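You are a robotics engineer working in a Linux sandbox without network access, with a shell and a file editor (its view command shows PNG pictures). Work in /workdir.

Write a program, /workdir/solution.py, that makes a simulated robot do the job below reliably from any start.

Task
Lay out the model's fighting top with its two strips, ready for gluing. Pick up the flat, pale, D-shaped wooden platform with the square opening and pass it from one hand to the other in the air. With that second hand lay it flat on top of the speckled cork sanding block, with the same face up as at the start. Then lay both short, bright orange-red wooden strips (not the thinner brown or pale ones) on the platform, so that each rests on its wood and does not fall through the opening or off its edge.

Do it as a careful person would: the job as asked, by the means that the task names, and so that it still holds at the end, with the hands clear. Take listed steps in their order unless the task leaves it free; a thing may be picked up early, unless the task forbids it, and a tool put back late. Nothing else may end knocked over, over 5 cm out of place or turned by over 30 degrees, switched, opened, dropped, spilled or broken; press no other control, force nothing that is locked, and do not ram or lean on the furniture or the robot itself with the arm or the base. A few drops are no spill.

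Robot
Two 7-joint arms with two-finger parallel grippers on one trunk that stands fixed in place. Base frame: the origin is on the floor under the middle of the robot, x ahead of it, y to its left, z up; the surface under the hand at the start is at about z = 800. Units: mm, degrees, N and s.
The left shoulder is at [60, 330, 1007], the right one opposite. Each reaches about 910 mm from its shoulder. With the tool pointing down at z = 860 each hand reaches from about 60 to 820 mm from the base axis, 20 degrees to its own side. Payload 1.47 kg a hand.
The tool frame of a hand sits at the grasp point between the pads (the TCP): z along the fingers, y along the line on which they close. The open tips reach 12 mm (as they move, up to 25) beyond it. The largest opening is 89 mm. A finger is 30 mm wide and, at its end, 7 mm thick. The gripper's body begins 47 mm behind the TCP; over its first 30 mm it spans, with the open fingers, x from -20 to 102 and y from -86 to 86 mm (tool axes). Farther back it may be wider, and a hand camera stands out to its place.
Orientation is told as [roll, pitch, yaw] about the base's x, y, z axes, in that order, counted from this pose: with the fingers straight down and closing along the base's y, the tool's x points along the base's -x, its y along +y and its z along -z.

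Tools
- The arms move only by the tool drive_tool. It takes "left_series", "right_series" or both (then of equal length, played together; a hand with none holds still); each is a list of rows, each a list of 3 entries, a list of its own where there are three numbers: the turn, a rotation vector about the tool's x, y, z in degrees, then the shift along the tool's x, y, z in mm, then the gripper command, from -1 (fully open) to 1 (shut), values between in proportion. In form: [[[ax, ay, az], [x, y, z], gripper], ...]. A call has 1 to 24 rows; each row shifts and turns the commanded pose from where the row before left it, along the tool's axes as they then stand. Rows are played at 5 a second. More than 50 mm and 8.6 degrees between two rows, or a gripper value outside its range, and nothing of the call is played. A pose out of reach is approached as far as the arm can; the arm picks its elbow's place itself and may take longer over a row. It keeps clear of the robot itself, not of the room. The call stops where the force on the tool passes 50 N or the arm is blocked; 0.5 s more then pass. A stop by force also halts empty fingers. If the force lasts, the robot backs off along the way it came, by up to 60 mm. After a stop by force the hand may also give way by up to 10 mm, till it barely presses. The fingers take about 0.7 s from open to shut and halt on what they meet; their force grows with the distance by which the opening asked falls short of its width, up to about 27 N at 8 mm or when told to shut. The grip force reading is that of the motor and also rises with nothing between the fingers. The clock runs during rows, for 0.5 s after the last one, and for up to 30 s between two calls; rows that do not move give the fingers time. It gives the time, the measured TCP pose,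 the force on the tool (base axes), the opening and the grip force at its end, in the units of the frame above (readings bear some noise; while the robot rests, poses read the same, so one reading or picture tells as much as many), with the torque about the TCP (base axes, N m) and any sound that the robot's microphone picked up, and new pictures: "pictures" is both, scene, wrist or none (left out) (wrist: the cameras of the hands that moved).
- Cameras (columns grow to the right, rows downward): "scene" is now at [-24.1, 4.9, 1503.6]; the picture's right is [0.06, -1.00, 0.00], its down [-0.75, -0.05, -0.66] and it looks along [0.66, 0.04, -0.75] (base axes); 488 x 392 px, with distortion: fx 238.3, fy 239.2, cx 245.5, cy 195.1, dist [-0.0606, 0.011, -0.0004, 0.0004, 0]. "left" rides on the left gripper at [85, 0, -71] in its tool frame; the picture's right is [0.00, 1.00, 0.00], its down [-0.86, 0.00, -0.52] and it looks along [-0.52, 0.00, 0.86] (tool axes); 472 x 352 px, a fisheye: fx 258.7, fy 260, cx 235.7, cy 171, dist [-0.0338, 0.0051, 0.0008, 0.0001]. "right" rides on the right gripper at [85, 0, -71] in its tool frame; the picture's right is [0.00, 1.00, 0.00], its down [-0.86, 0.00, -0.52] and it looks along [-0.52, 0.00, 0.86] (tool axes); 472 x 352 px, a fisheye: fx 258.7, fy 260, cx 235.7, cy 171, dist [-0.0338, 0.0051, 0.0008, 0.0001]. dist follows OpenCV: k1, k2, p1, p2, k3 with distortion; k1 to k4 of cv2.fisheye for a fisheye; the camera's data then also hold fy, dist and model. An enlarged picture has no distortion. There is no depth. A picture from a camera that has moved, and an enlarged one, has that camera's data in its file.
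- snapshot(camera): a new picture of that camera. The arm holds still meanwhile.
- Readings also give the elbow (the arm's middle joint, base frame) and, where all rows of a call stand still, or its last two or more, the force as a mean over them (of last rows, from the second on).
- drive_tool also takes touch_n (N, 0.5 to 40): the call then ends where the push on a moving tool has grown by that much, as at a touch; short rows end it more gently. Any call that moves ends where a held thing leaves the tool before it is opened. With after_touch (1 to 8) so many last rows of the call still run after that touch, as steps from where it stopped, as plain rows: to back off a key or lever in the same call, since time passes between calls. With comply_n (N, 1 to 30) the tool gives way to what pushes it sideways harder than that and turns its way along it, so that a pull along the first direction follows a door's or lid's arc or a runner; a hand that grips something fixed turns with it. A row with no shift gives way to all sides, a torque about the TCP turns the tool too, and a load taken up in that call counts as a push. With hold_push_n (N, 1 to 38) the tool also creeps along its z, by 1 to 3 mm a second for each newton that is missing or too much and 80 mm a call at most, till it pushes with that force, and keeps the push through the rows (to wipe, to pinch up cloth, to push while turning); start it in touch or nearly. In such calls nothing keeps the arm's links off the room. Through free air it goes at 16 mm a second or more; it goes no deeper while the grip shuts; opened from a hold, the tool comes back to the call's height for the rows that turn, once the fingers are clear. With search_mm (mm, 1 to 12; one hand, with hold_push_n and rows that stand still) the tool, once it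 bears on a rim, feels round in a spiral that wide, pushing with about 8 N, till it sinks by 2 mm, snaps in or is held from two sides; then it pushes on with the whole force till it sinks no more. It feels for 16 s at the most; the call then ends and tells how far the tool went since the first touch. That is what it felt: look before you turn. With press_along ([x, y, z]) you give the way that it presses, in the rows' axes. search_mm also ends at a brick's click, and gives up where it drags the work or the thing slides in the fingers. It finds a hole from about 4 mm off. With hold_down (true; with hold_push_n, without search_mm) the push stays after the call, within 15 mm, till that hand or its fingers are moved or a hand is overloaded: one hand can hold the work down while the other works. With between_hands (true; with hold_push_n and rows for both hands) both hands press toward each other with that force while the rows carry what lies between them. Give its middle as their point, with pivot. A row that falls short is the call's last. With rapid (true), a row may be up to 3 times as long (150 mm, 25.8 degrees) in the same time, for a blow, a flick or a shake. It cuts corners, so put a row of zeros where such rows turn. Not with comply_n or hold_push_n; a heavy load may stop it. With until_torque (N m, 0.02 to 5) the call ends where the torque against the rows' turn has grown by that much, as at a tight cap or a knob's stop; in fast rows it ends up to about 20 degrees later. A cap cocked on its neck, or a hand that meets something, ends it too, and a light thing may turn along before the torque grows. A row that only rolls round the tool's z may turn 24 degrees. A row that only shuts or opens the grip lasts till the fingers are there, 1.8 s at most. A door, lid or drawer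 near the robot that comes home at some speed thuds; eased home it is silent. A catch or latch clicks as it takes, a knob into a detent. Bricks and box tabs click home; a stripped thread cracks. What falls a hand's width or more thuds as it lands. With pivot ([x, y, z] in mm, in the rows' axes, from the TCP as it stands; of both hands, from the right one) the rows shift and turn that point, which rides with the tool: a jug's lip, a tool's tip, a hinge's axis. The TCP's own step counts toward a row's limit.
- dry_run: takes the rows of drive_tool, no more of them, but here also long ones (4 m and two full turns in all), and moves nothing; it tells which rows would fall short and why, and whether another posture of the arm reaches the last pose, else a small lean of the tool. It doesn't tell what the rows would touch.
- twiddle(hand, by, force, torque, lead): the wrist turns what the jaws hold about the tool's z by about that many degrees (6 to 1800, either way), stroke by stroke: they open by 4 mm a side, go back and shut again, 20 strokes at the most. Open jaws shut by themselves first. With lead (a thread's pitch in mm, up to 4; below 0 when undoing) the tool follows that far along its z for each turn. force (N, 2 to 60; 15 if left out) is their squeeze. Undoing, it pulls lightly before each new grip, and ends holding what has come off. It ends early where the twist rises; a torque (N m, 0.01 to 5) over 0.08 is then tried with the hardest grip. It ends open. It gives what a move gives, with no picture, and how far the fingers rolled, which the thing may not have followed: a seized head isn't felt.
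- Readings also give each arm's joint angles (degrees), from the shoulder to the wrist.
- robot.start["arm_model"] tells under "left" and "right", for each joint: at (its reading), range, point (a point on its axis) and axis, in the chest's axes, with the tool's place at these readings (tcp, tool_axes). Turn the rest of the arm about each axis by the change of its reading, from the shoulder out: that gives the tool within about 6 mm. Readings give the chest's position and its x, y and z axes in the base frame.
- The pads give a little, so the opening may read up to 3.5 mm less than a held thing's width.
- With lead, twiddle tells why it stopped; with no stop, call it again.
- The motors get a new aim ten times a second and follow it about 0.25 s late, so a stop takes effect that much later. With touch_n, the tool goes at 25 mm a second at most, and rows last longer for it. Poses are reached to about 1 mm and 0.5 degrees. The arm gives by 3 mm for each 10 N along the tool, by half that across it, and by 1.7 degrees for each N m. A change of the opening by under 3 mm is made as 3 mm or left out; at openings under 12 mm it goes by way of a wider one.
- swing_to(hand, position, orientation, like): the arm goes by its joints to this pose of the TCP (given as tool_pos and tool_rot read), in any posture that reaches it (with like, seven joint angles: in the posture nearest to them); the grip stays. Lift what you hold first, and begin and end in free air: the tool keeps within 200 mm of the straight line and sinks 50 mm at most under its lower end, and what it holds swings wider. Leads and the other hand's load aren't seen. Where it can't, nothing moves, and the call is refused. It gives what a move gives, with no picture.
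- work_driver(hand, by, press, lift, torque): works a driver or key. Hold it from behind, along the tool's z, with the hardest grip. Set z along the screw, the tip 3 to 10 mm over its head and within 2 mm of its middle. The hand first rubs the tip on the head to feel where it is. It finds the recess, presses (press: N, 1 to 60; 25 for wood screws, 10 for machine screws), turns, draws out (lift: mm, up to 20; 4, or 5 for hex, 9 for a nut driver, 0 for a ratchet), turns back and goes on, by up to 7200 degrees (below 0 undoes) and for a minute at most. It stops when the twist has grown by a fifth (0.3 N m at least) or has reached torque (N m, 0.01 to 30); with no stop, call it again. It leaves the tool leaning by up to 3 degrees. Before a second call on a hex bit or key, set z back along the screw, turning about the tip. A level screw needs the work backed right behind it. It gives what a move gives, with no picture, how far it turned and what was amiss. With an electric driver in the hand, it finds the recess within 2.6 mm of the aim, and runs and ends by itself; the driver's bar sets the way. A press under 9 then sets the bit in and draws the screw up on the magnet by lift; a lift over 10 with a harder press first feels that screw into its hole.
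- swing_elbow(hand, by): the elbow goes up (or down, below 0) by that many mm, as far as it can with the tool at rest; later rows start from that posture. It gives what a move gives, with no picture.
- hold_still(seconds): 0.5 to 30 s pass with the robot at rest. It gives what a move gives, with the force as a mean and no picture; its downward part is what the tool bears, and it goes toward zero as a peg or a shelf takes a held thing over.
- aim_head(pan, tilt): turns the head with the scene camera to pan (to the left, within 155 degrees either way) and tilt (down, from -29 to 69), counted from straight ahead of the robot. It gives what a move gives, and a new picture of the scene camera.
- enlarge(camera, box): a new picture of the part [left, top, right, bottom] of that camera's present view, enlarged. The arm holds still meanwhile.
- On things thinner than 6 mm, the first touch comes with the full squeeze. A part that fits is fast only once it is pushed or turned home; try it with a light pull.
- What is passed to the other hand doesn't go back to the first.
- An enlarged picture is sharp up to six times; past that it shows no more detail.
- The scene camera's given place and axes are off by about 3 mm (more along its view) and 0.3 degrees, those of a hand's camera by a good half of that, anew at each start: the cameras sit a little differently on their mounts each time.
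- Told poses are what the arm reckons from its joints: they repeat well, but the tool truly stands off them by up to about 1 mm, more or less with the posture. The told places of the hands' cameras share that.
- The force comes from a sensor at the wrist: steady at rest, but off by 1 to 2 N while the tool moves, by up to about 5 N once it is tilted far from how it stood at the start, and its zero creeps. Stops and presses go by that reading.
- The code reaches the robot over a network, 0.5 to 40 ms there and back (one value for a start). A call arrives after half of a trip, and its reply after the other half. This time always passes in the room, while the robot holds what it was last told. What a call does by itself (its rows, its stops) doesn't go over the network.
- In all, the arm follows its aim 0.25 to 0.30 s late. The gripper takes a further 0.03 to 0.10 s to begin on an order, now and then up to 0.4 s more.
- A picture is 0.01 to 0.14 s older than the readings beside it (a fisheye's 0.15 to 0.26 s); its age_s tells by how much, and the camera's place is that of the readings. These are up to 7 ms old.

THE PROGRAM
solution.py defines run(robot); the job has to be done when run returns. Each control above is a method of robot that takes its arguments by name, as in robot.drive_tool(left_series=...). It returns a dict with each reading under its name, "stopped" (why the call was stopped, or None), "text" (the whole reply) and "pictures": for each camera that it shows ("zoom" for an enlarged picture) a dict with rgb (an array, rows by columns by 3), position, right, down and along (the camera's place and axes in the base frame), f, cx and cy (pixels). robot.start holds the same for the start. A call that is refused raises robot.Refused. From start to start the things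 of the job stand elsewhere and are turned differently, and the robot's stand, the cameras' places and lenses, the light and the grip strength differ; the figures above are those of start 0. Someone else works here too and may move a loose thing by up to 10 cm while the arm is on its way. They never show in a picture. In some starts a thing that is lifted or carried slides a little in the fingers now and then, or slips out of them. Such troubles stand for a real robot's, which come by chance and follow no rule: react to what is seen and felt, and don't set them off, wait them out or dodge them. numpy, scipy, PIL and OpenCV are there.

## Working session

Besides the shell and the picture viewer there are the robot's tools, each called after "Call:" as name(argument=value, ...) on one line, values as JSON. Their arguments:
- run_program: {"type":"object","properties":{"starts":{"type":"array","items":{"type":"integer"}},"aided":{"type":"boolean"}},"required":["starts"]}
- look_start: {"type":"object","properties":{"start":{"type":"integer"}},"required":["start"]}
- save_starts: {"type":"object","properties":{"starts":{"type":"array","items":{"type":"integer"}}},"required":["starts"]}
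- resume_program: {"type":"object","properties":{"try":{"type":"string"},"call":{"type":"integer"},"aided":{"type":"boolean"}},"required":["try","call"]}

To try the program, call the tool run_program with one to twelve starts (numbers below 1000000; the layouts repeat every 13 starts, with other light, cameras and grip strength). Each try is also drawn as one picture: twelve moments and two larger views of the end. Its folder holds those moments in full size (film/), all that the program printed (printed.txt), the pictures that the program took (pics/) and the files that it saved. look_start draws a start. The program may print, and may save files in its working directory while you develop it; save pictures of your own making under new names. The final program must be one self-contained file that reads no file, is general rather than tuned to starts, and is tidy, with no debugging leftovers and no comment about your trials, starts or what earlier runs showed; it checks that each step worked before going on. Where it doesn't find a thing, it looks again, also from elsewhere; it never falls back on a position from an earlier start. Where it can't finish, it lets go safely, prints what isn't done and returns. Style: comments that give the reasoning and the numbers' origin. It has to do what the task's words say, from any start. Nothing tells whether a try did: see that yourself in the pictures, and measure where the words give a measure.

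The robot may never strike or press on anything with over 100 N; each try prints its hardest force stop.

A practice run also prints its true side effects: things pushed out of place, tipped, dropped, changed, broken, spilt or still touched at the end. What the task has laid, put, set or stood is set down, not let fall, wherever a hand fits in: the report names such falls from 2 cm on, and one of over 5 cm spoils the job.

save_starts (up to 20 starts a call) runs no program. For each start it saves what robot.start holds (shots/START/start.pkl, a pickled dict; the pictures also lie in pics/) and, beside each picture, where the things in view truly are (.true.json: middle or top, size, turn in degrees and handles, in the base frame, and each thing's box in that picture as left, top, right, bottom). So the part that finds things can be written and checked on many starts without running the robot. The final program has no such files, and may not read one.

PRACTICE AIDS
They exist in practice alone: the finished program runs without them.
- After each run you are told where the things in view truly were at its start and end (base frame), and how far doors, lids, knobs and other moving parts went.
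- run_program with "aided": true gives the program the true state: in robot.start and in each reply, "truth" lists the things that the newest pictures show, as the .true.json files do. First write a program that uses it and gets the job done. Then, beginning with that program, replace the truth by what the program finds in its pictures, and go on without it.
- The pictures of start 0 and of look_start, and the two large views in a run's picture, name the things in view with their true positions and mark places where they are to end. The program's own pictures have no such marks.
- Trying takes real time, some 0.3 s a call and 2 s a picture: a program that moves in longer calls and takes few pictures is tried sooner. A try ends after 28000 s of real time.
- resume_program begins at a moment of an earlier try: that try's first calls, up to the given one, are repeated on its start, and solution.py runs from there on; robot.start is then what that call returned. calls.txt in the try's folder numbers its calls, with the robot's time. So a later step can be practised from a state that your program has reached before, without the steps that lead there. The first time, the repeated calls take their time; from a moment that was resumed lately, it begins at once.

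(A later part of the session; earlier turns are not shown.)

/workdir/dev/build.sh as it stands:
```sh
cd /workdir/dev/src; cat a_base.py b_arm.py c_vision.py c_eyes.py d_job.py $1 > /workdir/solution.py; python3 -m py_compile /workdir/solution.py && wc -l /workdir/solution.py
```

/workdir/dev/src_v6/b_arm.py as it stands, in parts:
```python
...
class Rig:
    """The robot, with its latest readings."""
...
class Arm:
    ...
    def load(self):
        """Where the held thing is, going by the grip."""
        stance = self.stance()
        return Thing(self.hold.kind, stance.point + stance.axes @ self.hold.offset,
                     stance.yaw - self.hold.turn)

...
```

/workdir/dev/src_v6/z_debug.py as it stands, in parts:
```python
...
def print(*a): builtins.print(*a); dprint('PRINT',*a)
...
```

```bash
cd /workdir && sed -n '/^173 enlarge/,$p' runs/059_start145/debug.txt | cut -c1-150 | grep -E "SIGHT|PRINT|>> (search |reach|take)|<< lower" | head -40; ls runs/059_start145/pics | head -80 | tr '\n' ' '
```

```text
PRINT Trying again: the strip isn't where it was.
>> search strip
   SIGHT scene strip 230 [ 584.6 -129.8  804.5] 169.0 s1.00 
   SIGHT scene strip 230 [579.2   8.2 804.5] 84.9 s1.00 
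   SIGHT scene strip 65 [579.3   7.4 804.5] 84.7 s1.00 
>> reach_for ('strip', array([579.3,   7.4, 804.5]), 84.7) 
   SIGHT right strip 65 [582.6  15.6 804.5] 86.1 s1.00 
<< lower -1.2114052784352225
>> take right ('carry', 0, 10) ('strip', array([582.6,  15.6, 804.5]), 86.1)
   SIGHT right platform 80 [568.7 -97.9 833. ] 169.5 s0.81 
   SIGHT right platform 80 [ 610.1 -120.2  833. ] 170.0 s0.18 
   SIGHT right platform 80 [568.7 -97.9 833. ] 169.5 s0.81 
<< lower 0.25922696267150513
   SIGHT right platform 80 [569.  -97.7 833. ] 168.7 s0.79 
   SIGHT right platform 80 [ 609.1 -120.   833. ] 258.8 s0.21 
   SIGHT right platform 80 [569.  -97.7 833. ] 168.8 s0.79 
   SIGHT right platform 80 [568.9 -97.8 833. ] 169.5 s0.80 
   SIGHT right platform 80 [529.8 -91.4 833. ] 351.5 s0.26 
   SIGHT right platform 80 [568.9 -97.8 833. ] 169.5 s0.80 
   SIGHT right strip 65 [ 564.6 -117.4  836. ] 169.3 s1.00 
   SIGHT right strip 65 [570.4 -70.7 836. ] 169.6 s1.00 
   SIGHT right strip 65 [ 564.7 -117.4  836. ] 169.3 s1.00 
   SIGHT right strip 65 [570.5 -70.7 836. ] 169.6 s1.00 
PRINT Done: the platform lies on the block with both strips on it.
000_left.json 000_left.png 000_right.json 000_right.png 000_scene.json 000_scene.png 004_scene.json 004_scene.png 005_zoom.json 005_zoom.png 006_zoom.json 006_zoom.png 007_zoom.json 007_zoom.png 009_zoom.json 009_zoom.png 010_zoom.json 010_zoom.png 011_zoom.json 011_zoom.png 012_zoom.json 012_zoom.png 018_right.json 018_right.png 019_zoom.json 019_zoom.png 031_left.json 031_left.png 032_zoom.json 032_zoom.png 066_left.json 066_left.png 067_zoom.json 067_zoom.png 085_left.json 085_left.png 086_zoom.json 086_zoom.png 106_right.json 106_right.png 107_zoom.json 107_zoom.png 112_right.json 112_right.png 113_zoom.json 113_zoom.png 119_right.json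 119_right.png 120_zoom.json 120_zoom.png 129_right.json 129_right.png 130_zoom.json 130_zoom.png 146_right.json 146_right.png 147_zoom.json 147_zoom.png 181_right.json 181_right.png 182_zoom.json 182_zoom.png 188_right.json 188_right.png 189_zoom.json 189_zoom.png 194_right.json 194_right.png 195_zoom.json 195_zoom.png 204_left.json 204_left.png 205_zoom.json 205_zoom.png 208_scene.json 208_scene.png 209_zoom.json 209_zoom.png 210_zoom.json 210_zoom.png 
```

```bash
cd /workdir && sh dev/build.sh && cp solution.py dev/final_v7.py && rm -rf dev/src_v7 && cp -r dev/src dev/src_v7 && md5sum solution.py && awk 'length>110' solution.py | wc -l; grep -n -i -E "open\(|truth|debug|dprint|pickle|trial|start [0-9]|TODO|earlier run" solution.py; python -m pyflakes solution.py 2>/dev/null; diff dev/final_v6.py solution.py; grep -n "print(" solution.py
```

```text
1384 /workdir/solution.py
d31ec3a41017044705e2ae06f5d92400  solution.py
0
965a966
>         self.missed = False  # Whether the fingers closed on nothing the last time.
1050,1053c1051
<         height = arm.lower(stance.shifted(-UP * closing))
<         if height > 8:  # More than the mat and the thing itself would explain.
<             arm.failed.append(stance)
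<             raise Trouble(f"something is in the way of the {arm.side} hand")
---
>         aside, height = self.touch_down(arm, stance.shifted(-UP * closing))
1055c1053
<         arm.follow([stance.shifted(UP * (max(height, -3.5) - 0.8))])
---
>         arm.follow([stance.shifted(aside + UP * (max(height, -3.5) - 0.8))])
1057a1056,1072
>     def touch_down(self, arm, stance):
>         """Lower the open fingers till they bear. Returns how far beside and above the stance."""
>         first = arm.lower(stance)
>         if first > 8:  # More than the mat and the thing itself would explain.
>             arm.failed.append(stance)
>             raise Trouble(f"something is in the way of the {arm.side} hand")
>         aside, height = np.zeros(3), first
>         # After a miss, or higher than the mat explains, a fingertip may stand on a flat tool
>         # beside the thing. The opening has 3 mm to spare for feeling whether it gets lower.
>         for by in (3, -3, 0) if self.missed or first > 3 else ():
>             arm.rise(4)
>             aside = by * stance.axes[:, 1]
>             height = arm.lower(stance.shifted(aside))
>             if height < first - 1.5:
>                 break
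>         return aside, height
> 
1060c1075,1076
<         if not grip.fits(arm.read("width")):
---
>         self.missed = not grip.fits(arm.read("width"))
>         if self.missed:
1350:                print(f"Trying again: {trouble}.")
1373:                print(f"While clearing the hands: {trouble}.")
1380:        print("Done: the platform lies on the block with both strips on it.")
1382:        print(f"Not done: {job.due}; {reason}.")
```

Call:
run_program(starts=[149,150,151,152,153,154,155,156,157,158,160,161])

```text
start 149: the program ran to its end; ended at 208 s after 140 calls; force stops 0; side effects: none; picture: runs/060_start149/film.png
truly, at the start (base frame, mm): fighting top middle [731.0, 97.0, 805.0], turned -86.0 degrees; sanding block middle [523.0, -161.0, 815.0], turned 104.0 degrees; notched trestletree middle [710.0, -143.0, 805.0], turned 113.0 degrees; notched trestletree middle [471.0, 221.0, 802.0], turned 79.0 degrees; pin vice middle [671.0, 191.0, 810.0], turned -22.0 degrees; glue tube cap middle [686.0, 221.0, 810.0], turned -141.0 degrees; glue tube middle [698.0, 206.0, 807.0], turned -141.0 degrees; marker cap middle [705.0, 276.0, 807.0], turned 156.0 degrees; steel rule middle [711.0, 270.0, 803.0], turned 151.0 degrees; black bottle cap middle [739.0, 175.0, 807.0], turned -90.0 degrees; nail file middle [732.0, 149.0, 805.0], turned -12.0 degrees; paper scrap middle [745.0, 198.0, 804.0], its own corners [[720.0, 210.0, 803.0], [724.0, 163.0, 803.0], [784.0, 188.0, 804.0], [765.0, 219.0, 806.0]], 100% lying open; lime strip middle [756.0, 232.0, 804.0], turned 151.0 degrees; flat marker middle [757.0, 253.0, 807.0], turned 156.0 degrees; narrow lime strip middle [774.0, 215.0, 804.0], turned 151.0 degrees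; thread hank middle [817.0, 257.0, 804.0], turned -90.0 degrees
truly, at the end (base frame, mm): fighting top middle [523.0, -162.0, 832.0], turned -76.0 degrees; sanding block middle [523.0, -161.0, 815.0], turned 104.0 degrees; notched trestletree middle [502.0, -170.0, 835.0], turned -76.0 degrees; notched trestletree middle [546.0, -157.0, 835.0], turned 104.0 degrees
truly, parts that move: drill switch turns from -12 (shut) to 12 (open) degrees: -12 at the start, -12 to -12 on the way, -12 at the end; drill chuck turns from 0 (shut) to 360 (open) degrees: 0 at the start, 0 to 0 on the way, 0 at the end; drill quill slides from 0 (shut) to 30 (open) mm: -0 at the start, -0 to -0 on the way, -0 at the end
Done: the platform lies on the block with both strips on it.

start 150: the program ran to its end; ended at 205 s after 135 calls; force stops 0; side effects: none; picture: runs/060_start150/film.png
truly, at the start (base frame, mm): fighting top middle [731.0, 97.0, 805.0], turned -86.0 degrees; sanding block middle [511.0, 12.0, 815.0], turned 5.0 degrees; notched trestletree middle [841.0, -54.0, 805.0], turned 10.0 degrees; notched trestletree middle [356.0, 127.0, 802.0], turned -83.0 degrees; marker cap middle [705.0, 276.0, 807.0], turned 156.0 degrees; glue tube cap middle [686.0, 221.0, 810.0], turned -141.0 degrees; steel rule middle [711.0, 270.0, 803.0], turned 151.0 degrees; pin vice middle [671.0, 191.0, 810.0], turned -22.0 degrees; glue tube middle [698.0, 206.0, 807.0], turned -141.0 degrees; flat marker middle [757.0, 253.0, 807.0], turned 156.0 degrees; lime strip middle [756.0, 232.0, 804.0], turned 151.0 degrees; paper scrap middle [745.0, 198.0, 804.0], its own corners [[720.0, 210.0, 803.0], [724.0, 163.0, 803.0], [784.0, 188.0, 804.0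], [765.0, 219.0, 806.0]], 100% lying open; black bottle cap middle [739.0, 175.0, 807.0], turned -90.0 degrees; narrow lime strip middle [774.0, 215.0, 804.0], turned 151.0 degrees; nail file middle [732.0, 149.0, 805.0], turned -12.0 degrees; thread hank middle [817.0, 257.0, 804.0], turned -90.0 degrees
truly, at the end (base frame, mm): fighting top middle [511.0, 11.0, 832.0], turned -175.0 degrees; sanding block middle [511.0, 12.0, 815.0], turned 5.0 degrees; notched trestletree middle [512.0, -12.0, 835.0], turned 6.0 degrees; notched trestletree middle [506.0, 33.0, 835.0], turned 5.0 degrees
truly, parts that move: drill switch turns from -12 (shut) to 12 (open) degrees: -12 at the start, -12 to -12 on the way, -12 at the end
Done: the platform lies on the block with both strips on it.

start 151: the program ran to its end; ended at 272 s after 173 calls; force stops 0; side effects: none; picture: runs/060_start151/film.png
truly, at the start (base frame, mm): fighting top middle [781.0, 97.0, 805.0], turned -86.0 degrees; sanding block middle [445.0, -91.0, 815.0], turned -99.0 degrees; notched trestletree middle [774.0, -227.0, 805.0], turned -168.0 degrees; notched trestletree middle [485.0, 188.0, 802.0], turned 74.0 degrees; pin vice middle [721.0, 191.0, 810.0], turned -22.0 degrees; glue tube middle [748.0, 206.0, 807.0], turned -141.0 degrees; marker cap middle [755.0, 276.0, 807.0], turned 156.0 degrees; steel rule middle [761.0, 270.0, 803.0], turned 151.0 degrees; nail file middle [782.0, 149.0, 805.0], turned -12.0 degrees; black bottle cap middle [789.0, 175.0, 807.0], turned -90.0 degrees; paper scrap middle [795.0, 198.0, 804.0], its own corners [[770.0, 210.0, 803.0], [774.0, 163.0, 803.0], [834.0, 188.0, 804.0], [815.0, 219.0, 806.0]], 100%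 lying open; lime strip middle [806.0, 232.0, 804.0], turned 151.0 degrees; flat marker middle [807.0, 253.0, 807.0], turned 156.0 degrees
truly, at the end (base frame, mm): fighting top middle [444.0, -90.0, 832.0], turned -99.0 degrees; sanding block middle [445.0, -91.0, 815.0], turned -99.0 degrees; notched trestletree middle [420.0, -86.0, 835.0], turned -99.0 degrees; notched trestletree middle [466.0, -94.0, 835.0], turned 81.0 degrees
truly, parts that move: serving bobbin slides from 0 (shut) to 130 (open) mm: 0 at the start, 0 to 0 on the way, 0 at the end; serving lay shaft turns from 0 (shut) to 360 (open) degrees: -0 at the start, -0 to -0 on the way, -0 at the end; serving crank turns from 0 (shut) to 360 (open) degrees: -0 at the start, -0 to -0 on the way, -0 at the end; drill switch turns from -12 (shut) to 12 (open) degrees: -12 at the start, -12 to -12 on the way, -12 at the end; drill feed lever turns from 0 (shut) to 60 (open) degrees: -0 at the start, -0 to -0 on the way, -0 at the end; drill quill slides from 0 (shut) to 30 (open) mm: -0 at the start, -0 to -0 on the way, -0 at the end; drill chuck turns from 0 (shut) to 360 (open) degrees: 0 at the start, 0 to 0 on the way, 0 at the end
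Trying again: the right hand missed the strip.
Trying again: the strip isn't where it was.
Done: the platform lies on the block with both strips on it.

start 152: the program ran to its end; ended at 228 s after 176 calls; force stops 0; side effects: none; picture: runs/060_start152/film.png
truly, at the start (base frame, mm): fighting top middle [483.0, 621.0, 805.0], turned -41.0 degrees; sanding block middle [374.0, 303.0, 815.0], turned 90.0 degrees; notched trestletree middle [123.0, 467.0, 802.0], turned 171.0 degrees; walnut batten middle [497.0, 550.0, 804.0], turned -84.0 degrees; pin vice middle [375.0, 645.0, 810.0], turned 23.0 degrees; nail file middle [447.0, 658.0, 805.0], turned 33.0 degrees; glue tube cap middle [365.0, 677.0, 810.0], turned -96.0 degrees; glue tube middle [384.0, 675.0, 807.0], turned -96.0 degrees; black bottle cap middle [434.0, 682.0, 807.0], turned -45.0 degrees; empty zip bag middle [577.0, 549.0, 804.0], its own corners [[508.0, 587.0, 804.0], [565.0, 465.0, 804.0], [649.0, 505.0, 804.0], [592.0, 626.0, 804.0]], 100% lying open; paper scrap middle [422.0, 703.0, 804.0], its own corners [[396.0, 693.0, 803.0], [432.0, 662.0, 803.0], [457.0, 722.0, 804.0], [421.0, 731.0, 806.0]], 100% lying open; marker cap middle [339.0, 730.0, 807.0], turned -159.0 degrees; lime strip middle [406.0, 734.0, 804.0], turned -164.0 degrees; steel rule middle [347.0, 729.0, 803.0], turned -164.0 degrees; narrow lime strip middle [430.0, 735.0, 804.0], turned -164.0 degrees; flat marker middle [391.0, 750.0, 807.0], turned -159.0 degrees
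truly, at the end (base frame, mm): fighting top middle [374.0, 300.0, 832.0], turned -90.0 degrees; sanding block middle [374.0, 303.0, 815.0], turned 90.0 degrees; notched trestletree middle [396.0, 299.0, 835.0], turned 89.0 degrees; notched trestletree middle [350.0, 297.0, 835.0], turned -90.0 degrees
truly, parts that move: vice knob turns from 0 (shut) to 2160 (open) degrees: 0 at the start, 0 to 0 on the way, 0 at the end; vice jaw slides from 0 (shut) to 18 (open) mm: 0 at the start, 0 to 0 on the way, 0 at the end; drill switch turns from -12 (shut) to 12 (open) degrees: -12 at the start, -12 to -12 on the way, -12 at the end; drill quill slides from 0 (shut) to 30 (open) mm: -0 at the start, -0 to -0 on the way, -0 at the end; drill chuck turns from 0 (shut) to 360 (open) degrees: 0 at the start, 0 to 0 on the way, 0 at the end
Done: the platform lies on the block with both strips on it.

start 153: the program ran to its end; ended at 290 s after 196 calls; force stops 0; side effects: none; picture: runs/060_start153/film.png
truly, at the start (base frame, mm): fighting top middle [781.0, 97.0, 805.0], turned -86.0 degrees; sanding block middle [451.0, 42.0, 815.0], turned -167.0 degrees; notched trestletree middle [705.0, -178.0, 805.0], turned -155.0 degrees; notched trestletree middle [471.0, 366.0, 802.0], turned 180.0 degrees; pin vice middle [721.0, 191.0, 810.0], turned -22.0 degrees; walnut batten middle [741.0, 37.0, 804.0], turned -129.0 degrees; marker cap middle [755.0, 276.0, 807.0], turned 156.0 degrees; glue tube middle [748.0, 206.0, 807.0], turned -141.0 degrees; steel rule middle [761.0, 270.0, 803.0], turned 151.0 degrees; empty zip bag middle [796.0, -20.0, 804.0], its own corners [[774.0, 56.0, 804.0], [729.0, -71.0, 804.0], [816.0, -102.0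, 804.0], [861.0, 24.0, 804.0]], 100% lying open
truly, at the end (base frame, mm): fighting top middle [451.0, 45.0, 832.0], turned -76.0 degrees; sanding block middle [451.0, 42.0, 815.0], turned -166.0 degrees; notched trestletree middle [473.0, 51.0, 835.0], turned -77.0 degrees; notched trestletree middle [426.0, 38.0, 835.0], turned -76.0 degrees
truly, parts that move: drill switch turns from -12 (shut) to 12 (open) degrees: -12 at the start, -12 to -12 on the way, -12 at the end; drill quill slides from 0 (shut) to 30 (open) mm: -0 at the start, -0 to -0 on the way, -0 at the end; drill chuck turns from 0 (shut) to 360 (open) degrees: 0 at the start, 0 to 0 on the way, 0 at the end; drill feed lever turns from 0 (shut) to 60 (open) degrees: -0 at the start, -0 to -0 on the way, -0 at the end
Trying again: the platform doesn't come to rest where it should.
Trying again: the left hand missed the strip.
Trying again: the strip isn't where it was.
Done: the platform lies on the block with both strips on it.

start 154: the program ran to its end; ended at 211 s after 136 calls; force stops 0; side effects: none; picture: runs/060_start154/film.png
truly, at the start (base frame, mm): fighting top middle [731.0, 147.0, 805.0], turned -86.0 degrees; sanding block middle [453.0, 105.0, 815.0], turned -26.0 degrees; notched trestletree middle [743.0, -107.0, 805.0], turned -173.0 degrees; notched trestletree middle [442.0, 9.0, 802.0], turned -48.0 degrees; walnut batten middle [691.0, 87.0, 804.0], turned -129.0 degrees; empty zip bag middle [746.0, 30.0, 804.0], its own corners [[724.0, 106.0, 804.0], [679.0, -21.0, 804.0], [766.0, -52.0, 804.0], [811.0, 75.0, 804.0]], 100% lying open; cotton rag middle [690.0, -348.0, 801.0], its own corners [[614.0, -294.0, 801.0],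 [615.0, -295.0, 803.0], [765.0, -298.0, 802.0], [764.0, -296.0, 801.0]], 52% lying open; pin vice middle [671.0, 241.0, 810.0], turned -22.0 degrees; glue tube cap middle [686.0, 271.0, 810.0], turned -141.0 degrees; glue tube middle [698.0, 256.0, 807.0], turned -141.0 degrees; marker cap middle [705.0, 327.0, 807.0], turned 156.0 degrees; steel rule middle [711.0, 320.0, 803.0], turned 151.0 degrees
truly, at the end (base frame, mm): fighting top middle [451.0, 109.0, 832.0], turned -26.0 degrees; sanding block middle [453.0, 105.0, 815.0], turned -26.0 degrees; notched trestletree middle [462.0, 129.0, 835.0], turned -25.0 degrees; notched trestletree middle [444.0, 88.0, 835.0], turned -26.0 degrees
truly, parts that move: drill switch turns from -12 (shut) to 12 (open) degrees: -12 at the start, -12 to -12 on the way, -12 at the end; drill quill slides from 0 (shut) to 30 (open) mm: -0 at the start, -0 to -0 on the way, -0 at the end; drill chuck turns from 0 (shut) to 360 (open) degrees: 0 at the start, 0 to 0 on the way, 0 at the end; drill feed lever turns from 0 (shut) to 60 (open) degrees: -0 at the start, -0 to -0 on the way, -0 at the end
Done: the platform lies on the block with both strips on it.

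start 155: the program ran to its end; ended at 353 s after 221 calls; force stops 0; side effects: none; picture: runs/060_start155/film.png
truly, at the start (base frame, mm): fighting top middle [389.0, 573.0, 805.0], turned -135.0 degrees; sanding block middle [374.0, 408.0, 815.0], turned -120.0 degrees; notched trestletree middle [716.0, 500.0, 805.0], turned -105.0 degrees; notched trestletree middle [246.0, 368.0, 802.0], turned -34.0 degrees; walnut batten middle [462.0, 586.0, 804.0], turned -84.0 degrees; empty zip bag middle [541.0, 585.0, 804.0], its own corners [[472.0, 622.0, 804.0], [530.0, 501.0, 804.0], [613.0, 540.0, 804.0], [556.0, 662.0, 804.0]], 100% lying open; nail file middle [412.0, 694.0, 805.0], turned 33.0 degrees; pin vice middle [339.0, 680.0, 810.0], turned 23.0 degrees; black bottle cap middle [398.0, 717.0, 807.0], turned -45.0 degrees; cutting mat middle [555.0, 697.0, 801.0], turned -45.0 degrees; glue tube middle [348.0, 710.0, 807.0], turned -96.0 degrees; glue tube cap middle [329.0, 712.0, 810.0], turned -96.0 degrees; paper scrap middle [386.0, 738.0, 804.0], its own corners [[360.0, 729.0, 803.0], [397.0, 698.0, 803.0], [421.0, 758.0, 804.0], [385.0, 767.0, 806.0]], 100% lying open; crosstree middle [521.0, 746.0, 804.0], turned -5.0 degrees; narrow lime strip middle [395.0, 770.0, 804.0], turned -164.0 degrees; lime strip middle [370.0, 769.0, 804.0], turned -164.0 degrees
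truly, at the end (base frame, mm): fighting top middle [371.0, 411.0, 832.0], turned 106.0 degrees; sanding block middle [374.0, 408.0, 815.0], turned -120.0 degrees; notched trestletree middle [392.0, 418.0, 835.0], turned 106.0 degrees; notched trestletree middle [345.0, 405.0, 835.0], turned -75.0 degrees
truly, parts that move: drill switch turns from -12 (shut) to 12 (open) degrees: -12 at the start, -12 to -12 on the way, -12 at the end; drill chuck turns from 0 (shut) to 360 (open) degrees: 0 at the start, 0 to 0 on the way, 0 at the end; drill quill slides from 0 (shut) to 30 (open) mm: -0 at the start, -0 to -0 on the way, -0 at the end; drill feed lever turns from 0 (shut) to 60 (open) degrees: -0 at the start, -0 to -0 on the way, -0 at the end; vice knob turns from 0 (shut) to 2160 (open) degrees: 0 at the start, 0 to 0 on the way, 0 at the end; vice jaw slides from 0 (shut) to 18 (open) mm: 0 at the start, 0 to 0 on the way, 0 at the end; sanding disc turns from 0 (shut) to 360 (open) degrees: 0 at the start, 0 to 0 on the way, 0 at the end; sander switch turns from -12 (shut) to 12 (open) degrees: -12 at the start, -12 to -12 on the way, -12 at the end
Trying again: the left hand didn't arrive (out of reach).
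Trying again: the left hand missed the strip.
Trying again: the strip isn't where it was.
Done: the platform lies on the block with both strips on it.

start 156: the program ran to its end; ended at 257 s after 170 calls; force stops 0; side effects: none; picture: runs/060_start156/film.png
truly, at the start (base frame, mm): fighting top middle [822.0, 140.0, 805.0], turned 86.0 degrees; sanding block middle [507.0, 55.0, 815.0], turned 39.0 degrees; notched trestletree middle [732.0, -151.0, 805.0], turned -131.0 degrees; notched trestletree middle [413.0, 328.0, 802.0], turned 162.0 degrees; pin vice middle [721.0, 241.0, 810.0], turned -22.0 degrees; glue tube middle [748.0, 256.0, 807.0], turned -141.0 degrees; marker cap middle [755.0, 326.0, 807.0], turned 156.0 degrees
truly, at the end (base frame, mm): fighting top middle [510.0, 56.0, 832.0], turned -141.0 degrees; sanding block middle [507.0, 55.0, 815.0], turned 39.0 degrees; notched trestletree middle [522.0, 36.0, 835.0], turned -141.0 degrees; notched trestletree middle [492.0, 73.0, 835.0], turned -142.0 degrees
truly, parts that move: drill switch turns from -12 (shut) to 12 (open) degrees: -12 at the start, -12 to -12 on the way, -12 at the end; drill quill slides from 0 (shut) to 30 (open) mm: -0 at the start, -0 to -0 on the way, -0 at the end; drill chuck turns from 0 (shut) to 360 (open) degrees: 0 at the start, 0 to 0 on the way, 0 at the end; drill feed lever turns from 0 (shut) to 60 (open) degrees: -0 at the start, -0 to -0 on the way, -0 at the end
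Done: the platform lies on the block with both strips on it.

start 157: the program ran to its end; ended at 241 s after 150 calls; force stops 0; side effects: none; picture: runs/060_start157/film.png
truly, at the start (base frame, mm): fighting top middle [731.0, 97.0, 805.0], turned -86.0 degrees; sanding block middle [432.0, 45.0, 815.0], turned 147.0 degrees; notched trestletree middle [782.0, -160.0, 805.0], turned 97.0 degrees; notched trestletree middle [550.0, -52.0, 802.0], turned -150.0 degrees; pin vice middle [671.0, 191.0, 810.0], turned -22.0 degrees; glue tube middle [698.0, 206.0, 807.0], turned -141.0 degrees; marker cap middle [705.0, 277.0, 807.0], turned 156.0 degrees; steel rule middle [711.0, 270.0, 803.0], turned 151.0 degrees; nail file middle [732.0, 149.0, 805.0], turned -12.0 degrees; black bottle cap middle [739.0, 175.0, 807.0], turned -90.0 degrees; paper scrap middle [745.0, 198.0, 804.0], its own corners [[720.0, 210.0, 803.0], [724.0, 163.0, 803.0], [784.0, 188.0, 804.0], [765.0, 219.0, 806.0]], 100% lying open; lime strip middle [756.0, 232.0, 804.0], turned 151.0 degrees; flat marker middle [757.0, 253.0, 807.0], turned 156.0 degrees; narrow lime strip middle [774.0, 215.0, 804.0], turned 151.0 degrees; empty zip bag middle [746.0, -20.0, 804.0], its own corners [[724.0, 56.0, 804.0], [679.0, -71.0, 804.0], [766.0, -102.0, 804.0], [811.0, 25.0, 804.0]], 100% lying open
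truly, at the end (base frame, mm): fighting top middle [434.0, 45.0, 832.0], turned 147.0 degrees; sanding block middle [432.0, 45.0, 815.0], turned 147.0 degrees; notched trestletree middle [447.0, 67.0, 835.0], turned -33.0 degrees; notched trestletree middle [419.0, 29.0, 835.0], turned 147.0 degrees; fore yard middle [635.0, -690.0, 804.0], turned -89.0 degrees
truly, parts that move: vice knob turns from 0 (shut) to 2160 (open) degrees: 0 at the start, 0 to 0 on the way, 0 at the end; vice jaw slides from 0 (shut) to 18 (open) mm: 0 at the start, 0 to 0 on the way, 0 at the end; sanding disc turns from 0 (shut) to 360 (open) degrees: 0 at the start, 0 to 0 on the way, 0 at the end; drill switch turns from -12 (shut) to 12 (open) degrees: -12 at the start, -12 to -12 on the way, -12 at the end; drill chuck turns from 0 (shut) to 360 (open) degrees: 0 at the start, 0 to 0 on the way, 0 at the end; drill quill slides from 0 (shut) to 30 (open) mm: -0 at the start, -0 to -0 on the way, -0 at the end; drill feed lever turns from 0 (shut) to 60 (open) degrees: -0 at the start, -0 to -0 on the way, -0 at the end
Done: the platform lies on the block with both strips on it.

start 158: the program ran to its end; ended at 317 s after 207 calls; force stops 0; side effects: none; picture: runs/060_start158/film.png
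truly, at the start (base frame, mm): fighting top middle [831.0, 97.0, 805.0], turned -86.0 degrees; sanding block middle [570.0, -103.0, 815.0], turned -10.0 degrees; notched trestletree middle [745.0, -197.0, 805.0], turned -6.0 degrees; notched trestletree middle [491.0, 46.0, 802.0], turned -115.0 degrees; pin vice middle [771.0, 191.0, 810.0], turned -22.0 degrees; glue tube middle [798.0, 206.0, 807.0], turned -141.0 degrees; marker cap middle [805.0, 276.0, 807.0], turned 156.0 degrees; steel rule middle [811.0, 270.0, 803.0], turned 151.0 degrees
truly, at the end (base frame, mm): fighting top middle [568.0, -105.0, 832.0], turned 169.0 degrees; sanding block middle [570.0, -103.0, 815.0], turned -10.0 degrees; notched trestletree middle [572.0, -83.0, 835.0], turned -11.0 degrees; notched trestletree middle [562.0, -128.0, 835.0], turned 169.0 degrees
truly, parts that move: drill switch turns from -12 (shut) to 12 (open) degrees: -12 at the start, -12 to -12 on the way, -12 at the end; drill quill slides from 0 (shut) to 30 (open) mm: -0 at the start, -0 to -0 on the way, -0 at the end; drill chuck turns from 0 (shut) to 360 (open) degrees: 0 at the start, 0 to 0 on the way, 0 at the end; drill feed lever turns from 0 (shut) to 60 (open) degrees: -0 at the start, -0 to -0 on the way, -0 at the end
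Trying again: the right hand missed the strip.
Trying again: the strip isn't where it was.
Done: the platform lies on the block with both strips on it.

start 160: the program ran to its end; ended at 248 s after 154 calls; force stops 0; side effects: none; picture: runs/060_start160/film.png
truly, at the start (base frame, mm): fighting top middle [781.0, 97.0, 805.0], turned -86.0 degrees; sanding block middle [452.0, -43.0, 815.0], turned -163.0 degrees; notched trestletree middle [887.0, -166.0, 805.0], turned 91.0 degrees; notched trestletree middle [585.0, 405.0, 802.0], turned -116.0 degrees; pin vice middle [721.0, 191.0, 810.0], turned -22.0 degrees; glue tube middle [748.0, 206.0, 807.0], turned -141.0 degrees; marker cap middle [755.0, 276.0, 807.0], turned 156.0 degrees; steel rule middle [761.0, 270.0, 803.0], turned 151.0 degrees
truly, at the end (base frame, mm): fighting top middle [453.0, -45.0, 832.0], turned -162.0 degrees; sanding block middle [452.0, -43.0, 815.0], turned -163.0 degrees; notched trestletree middle [447.0, -24.0, 835.0], turned 18.0 degrees; notched trestletree middle [457.0, -69.0, 835.0], turned -162.0 degrees
truly, parts that move: drill switch turns from -12 (shut) to 12 (open) degrees: -12 at the start, -12 to -12 on the way, -12 at the end; drill chuck turns from 0 (shut) to 360 (open) degrees: 0 at the start, 0 to 0 on the way, 0 at the end; drill quill slides from 0 (shut) to 30 (open) mm: -0 at the start, -0 to -0 on the way, -0 at the end; drill feed lever turns from 0 (shut) to 60 (open) degrees: -0 at the start, -0 to -0 on the way, -0 at the end
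Done: the platform lies on the block with both strips on it.

start 161: the program ran to its end; ended at 226 s after 141 calls; force stops 0; side effects: none; picture: runs/060_start161/film.png
truly, at the start (base frame, mm): fighting top middle [781.0, 97.0, 805.0], turned -86.0 degrees; sanding block middle [464.0, -134.0, 815.0], turned -180.0 degrees; notched trestletree middle [456.0, -28.0, 802.0], turned -78.0 degrees
truly, at the end (base frame, mm): fighting top middle [465.0, -130.0, 832.0], turned -90.0 degrees; sanding block middle [464.0, -134.0, 815.0], turned -180.0 degrees; notched trestletree middle [442.0, -130.0, 835.0], turned 88.0 degrees; notched trestletree middle [488.0, -133.0, 835.0], turned -90.0 degrees
truly, parts that move: serving bobbin slides from 0 (shut) to 130 (open) mm: 0 at the start, 0 to 0 on the way, 0 at the end; serving lay shaft turns from 0 (shut) to 360 (open) degrees: -0 at the start, -0 to -0 on the way, -0 at the end; serving crank turns from 0 (shut) to 360 (open) degrees: -0 at the start, -0 to -0 on the way, -0 at the end; drill switch turns from -12 (shut) to 12 (open) degrees: -12 at the start, -12 to -12 on the way, -12 at the end; drill quill slides from 0 (shut) to 30 (open) mm: -0 at the start, -0 to -0 on the way, -0 at the end; drill chuck turns from 0 (shut) to 360 (open) degrees: 0 at the start, 0 to 0 on the way, 0 at the end; drill feed lever turns from 0 (shut) to 60 (open) degrees: -0 at the start, -0 to -0 on the way, -0 at the end
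Done: the platform lies on the block with both strips on it.
```

View /workdir/runs/060_start153/film.png

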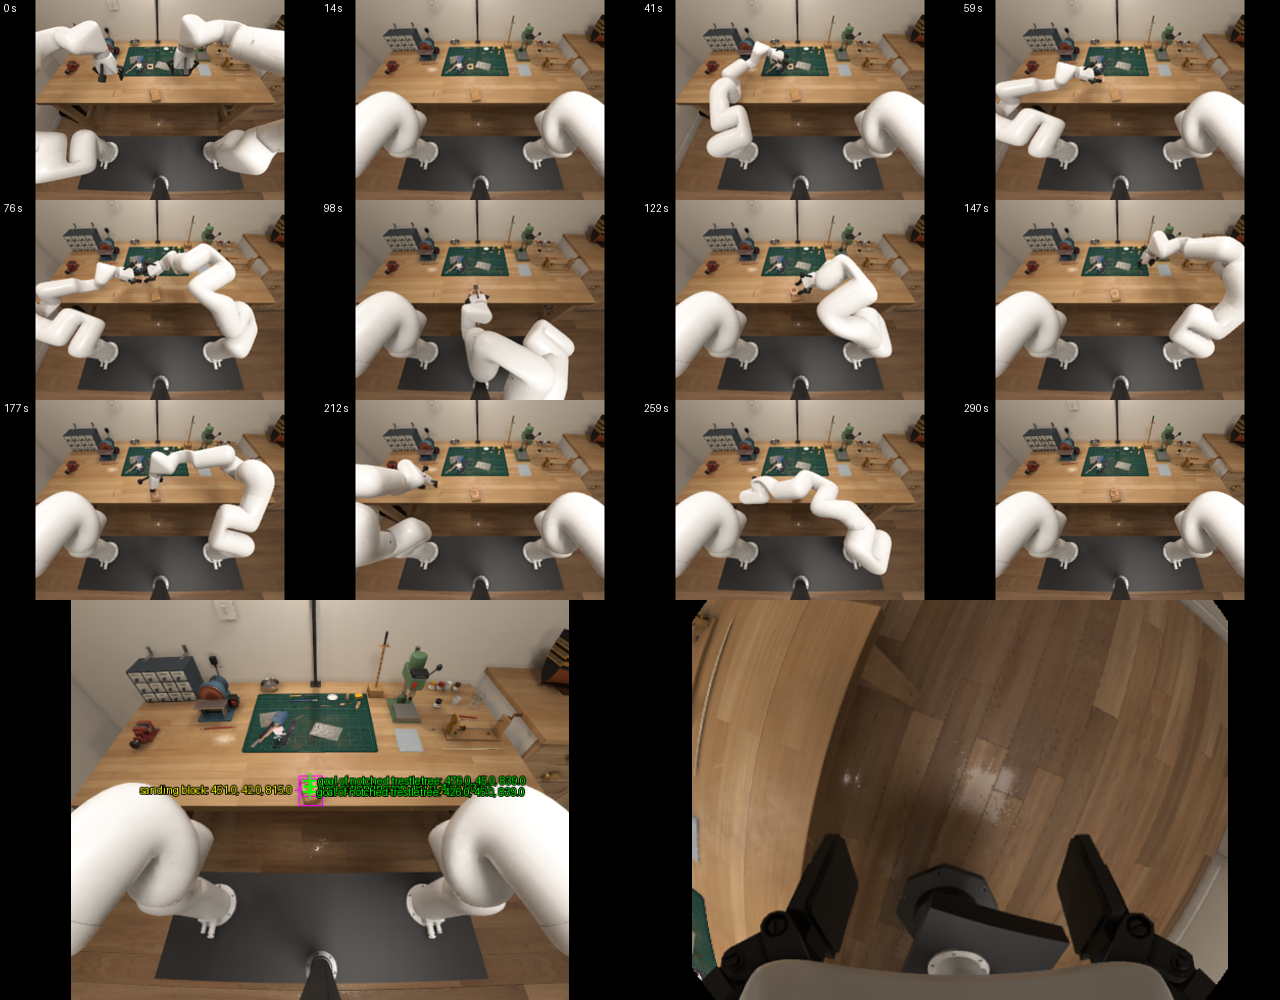

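```bash
cd /workdir && cut -c1-140 runs/060_start153/calls.txt | sed -n '45,125p' | tr '\n' ';' | cut -c1-3500; echo; ls runs/060_start153/pics | grep png | tr '\n' ' '; cat dev/mont.py
```

```text
45 72.0 s drive_tool;46 73.4 s drive_tool;47 75.9 s drive_tool;48 77.1 s drive_tool;49 78.0 s drive_tool;50 79.8 s drive_tool;51 81.3 s drive_tool;52 84.9 s swing_to;53 84.9 s dry_run;54 88.7 s drive_tool;55 90.3 s drive_tool;56 90.3 s snapshot;57 90.3 s enlarge;58 91.8 s drive_tool;59 92.9 s drive_tool;60 97.9 s drive_tool;61 98.8 s drive_tool;62 103.4 s drive_tool;63 104.3 s drive_tool;64 108.8 s drive_tool;65 109.8 s drive_tool;66 114.3 s drive_tool;67 115.3 s drive_tool;68 115.3 s snapshot;69 115.3 s enlarge;70 116.6 s drive_tool;71 116.7 s dry_run;72 116.7 s dry_run;73 116.7 s dry_run;74 116.7 s dry_run;75 116.7 s dry_run;76 120.2 s drive_tool;77 121.8 s drive_tool;78 121.8 s snapshot;79 121.8 s enlarge;80 123.3 s drive_tool;81 125.2 s drive_tool;82 126.6 s drive_tool;83 127.5 s drive_tool;84 128.6 s drive_tool;85 129.5 s drive_tool;86 129.6 s snapshot;87 129.6 s enlarge;88 130.7 s drive_tool;89 131.7 s drive_tool;90 133.2 s drive_tool;91 134.6 s drive_tool;92 134.6 s snapshot;93 134.6 s enlarge;94 138.7 s drive_tool;95 141.9 s swing_to;96 141.9 s dry_run;97 147.3 s drive_tool;98 148.6 s drive_tool;99 150.7 s drive_tool;100 150.7 s snapshot;101 150.7 s enlarge;102 152.3 s drive_tool;103 154.2 s drive_tool;104 155.9 s drive_tool;105 156.8 s drive_tool;106 158.0 s drive_tool;107 159.1 s drive_tool;108 160.7 s drive_tool;109 160.7 s dry_run;110 164.0 s drive_tool;111 165.3 s drive_tool;112 165.3 s snapshot;113 165.4 s enlarge;114 168.5 s drive_tool;115 170.2 s drive_tool;116 172.7 s drive_tool;117 173.6 s drive_tool;118 173.6 s snapshot;119 173.6 s enlarge;120 176.8 s drive_tool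;121 178.2 s drive_tool;122 179.7 s drive_tool;123 181.0 s drive_tool;124 181.0 s snapshot;125 181.1 s enlarge;

000_left.png 000_right.png 000_scene.png 004_scene.png 005_zoom.png 006_zoom.png 007_zoom.png 009_zoom.png 010_zoom.png 011_zoom.png 012_zoom.png 013_zoom.png 018_left.png 019_zoom.png 031_left.png 032_zoom.png 054_left.png 055_zoom.png 070_right.png 071_zoom.png 086_right.png 087_zoom.png 097_right.png 098_zoom.png 106_right.png 107_zoom.png 112_right.png 113_zoom.png 122_right.png 123_zoom.png 136_right.png 137_zoom.png 142_right.png 143_zoom.png 149_right.png 150_zoom.png 157_left.png 158_zoom.png 174_left.png 175_zoom.png 178_scene.png 179_zoom.png 180_zoom.png 186_right.png 187_zoom.png 212_right.png 213_zoom.png 219_right.png 220_zoom.png 225_right.png 226_zoom.png import cv2, numpy as np, sys
def mont(ims, cols):
    h=max(i.shape[0] for i in ims); w=max(i.shape[1] for i in ims)
    rows=(len(ims)+cols-1)//cols
    out=np.zeros((rows*h,cols*w,3),np.uint8)
    for k,i in enumerate(ims):
        out[(k//cols)*h:(k//cols)*h+i.shape[0],(k%cols)*w:(k%cols)*w+i.shape[1]]=i
    return out
if __name__=='__main__':
    cv2.imwrite(sys.argv[1],mont([cv2.imread(f) for f in sys.argv[3:]],int(sys.argv[2])))
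```

```bash
cd /workdir/runs/060_start153/pics && python ../../../dev/mont.py /workdir/dev/m1.png 3 070_right.png 086_right.png 087_zoom.png 106_right.png 113_zoom.png 226_zoom.png && python - <<'EOF'
import json
for n in ('070_right','086_right','097_right','106_right','112_right'):
    j=json.load(open(n+'.json')); print(n,{k:j[k] for k in ('position','along') if k in j})
EOF
python -c "
import cv2; im=cv2.imread('/workdir/dev/m1.png'); print(im.shape); s=1200/im.shape[1]; cv2.imwrite('/workdir/dev/m1.png',cv2.resize(im,None,fx=s,fy=s,interpolation=cv2.INTER_AREA))"
```

```text
070_right {'position': [400.5, 30.6, 992.7], 'along': [0.4673, 0.1119, -0.877]}
086_right {'position': [396.4, 30.1, 968.1], 'along': [0.4679, 0.1151, -0.8762]}
097_right {'position': [462.6, -4.6, 993.3], 'along': [-0.1195, 0.4619, -0.8789]}
106_right {'position': [462.9, -6.8, 960.3], 'along': [-0.1162, 0.4667, -0.8767]}
112_right {'position': [462.4, -6.9, 1016.0], 'along': [-0.1164, 0.4668, -0.8766]}
(944, 1416, 3)
```

View /workdir/dev/m1.png

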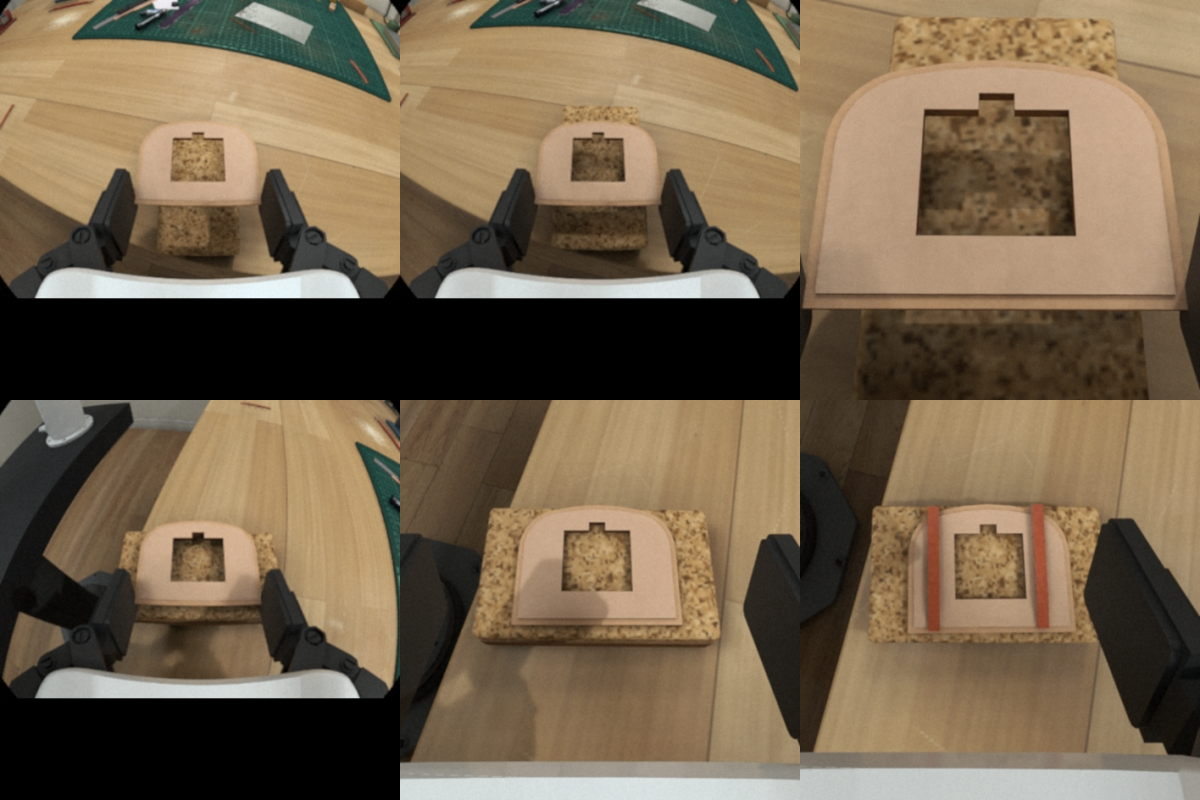

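```bash
cd /workdir && cat > dev/src/z_when.py <<'EOF'

_dbg=open('when.txt','w',buffering=1)
_call=Rig.call
def _logged(self,name,**k):
    if name=='drive_tool': k=dict(k)
    r=_call(self,name,**k); self.n=getattr(self,'n',0)+1
    if name=='drive_tool':
        h='left' if 'left_series' in k else 'right'
        T=[(np.round(x['centre']).tolist(),x['yaw']) for x in r.get('truth',[]) if x['name']=='notched trestletree']
        print(self.n,r['t'],h,r[h+'_tool_pos'],r[h+'_width'],T,file=_dbg)
    return r
Rig.call=_logged
EOF
sh dev/build.sh z_when.py
```

```text
1396 /workdir/solution.py
```

Call:
run_program(starts=[151,158], aided=true)

```text
start 151: the program ran to its end; ended at 282 s after 175 calls; force stops 0; side effects: none; picture: runs/061_start151/film.png
truly, at the start (base frame, mm): fighting top middle [781.0, 97.0, 805.0], turned -86.0 degrees; sanding block middle [445.0, -91.0, 815.0], turned -99.0 degrees; notched trestletree middle [774.0, -227.0, 805.0], turned -168.0 degrees; notched trestletree middle [485.0, 188.0, 802.0], turned 74.0 degrees; pin vice middle [721.0, 191.0, 810.0], turned -22.0 degrees; glue tube middle [748.0, 206.0, 807.0], turned -141.0 degrees; marker cap middle [755.0, 276.0, 807.0], turned 156.0 degrees; steel rule middle [761.0, 270.0, 803.0], turned 151.0 degrees; nail file middle [782.0, 149.0, 805.0], turned -12.0 degrees; black bottle cap middle [789.0, 175.0, 807.0], turned -90.0 degrees; paper scrap middle [795.0, 198.0, 804.0], its own corners [[770.0, 210.0, 803.0], [774.0, 163.0, 803.0], [834.0, 188.0, 804.0], [815.0, 219.0, 806.0]], 100% lying open; lime strip middle [806.0, 232.0, 804.0], turned 151.0 degrees; flat marker middle [807.0, 253.0, 807.0], turned 156.0 degrees
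truly, at the end (base frame, mm): fighting top middle [444.0, -89.0, 832.0], turned -99.0 degrees; sanding block middle [445.0, -91.0, 815.0], turned -99.0 degrees; notched trestletree middle [465.0, -93.0, 835.0], turned -98.0 degrees; notched trestletree middle [419.0, -88.0, 835.0], turned 80.0 degrees
truly, parts that move: serving bobbin slides from 0 (shut) to 130 (open) mm: 0 at the start, 0 to 0 on the way, 0 at the end; serving lay shaft turns from 0 (shut) to 360 (open) degrees: -0 at the start, -0 to -0 on the way, -0 at the end; serving crank turns from 0 (shut) to 360 (open) degrees: -0 at the start, -0 to -0 on the way, -0 at the end; drill switch turns from -12 (shut) to 12 (open) degrees: -12 at the start, -12 to -12 on the way, -12 at the end; drill feed lever turns from 0 (shut) to 60 (open) degrees: -0 at the start, -0 to -0 on the way, -0 at the end; drill quill slides from 0 (shut) to 30 (open) mm: -0 at the start, -0 to -0 on the way, -0 at the end; drill chuck turns from 0 (shut) to 360 (open) degrees: 0 at the start, 0 to 0 on the way, 0 at the end
Trying again: the right hand missed the strip.
Trying again: the strip isn't where it was.
Done: the platform lies on the block with both strips on it.

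start 158: the program ran to its end; ended at 252 s after 163 calls; force stops 0; side effects: none; picture: runs/061_start158/film.png
truly, at the start (base frame, mm): fighting top middle [831.0, 97.0, 805.0], turned -86.0 degrees; sanding block middle [570.0, -103.0, 815.0], turned -10.0 degrees; notched trestletree middle [745.0, -197.0, 805.0], turned -6.0 degrees; notched trestletree middle [491.0, 46.0, 802.0], turned -115.0 degrees; pin vice middle [771.0, 191.0, 810.0], turned -22.0 degrees; glue tube middle [798.0, 206.0, 807.0], turned -141.0 degrees; marker cap middle [805.0, 276.0, 807.0], turned 156.0 degrees; steel rule middle [811.0, 270.0, 803.0], turned 151.0 degrees
truly, at the end (base frame, mm): fighting top middle [569.0, -105.0, 832.0], turned 169.0 degrees; sanding block middle [570.0, -103.0, 815.0], turned -10.0 degrees; notched trestletree middle [564.0, -129.0, 835.0], turned -11.0 degrees; notched trestletree middle [571.0, -82.0, 835.0], turned 168.0 degrees
truly, parts that move: drill switch turns from -12 (shut) to 12 (open) degrees: -12 at the start, -12 to -12 on the way, -12 at the end; drill quill slides from 0 (shut) to 30 (open) mm: -0 at the start, -0 to -0 on the way, -0 at the end; drill chuck turns from 0 (shut) to 360 (open) degrees: 0 at the start, 0 to 0 on the way, 0 at the end; drill feed lever turns from 0 (shut) to 60 (open) degrees: -0 at the start, -0 to -0 on the way, -0 at the end
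Done: the platform lies on the block with both strips on it.
```

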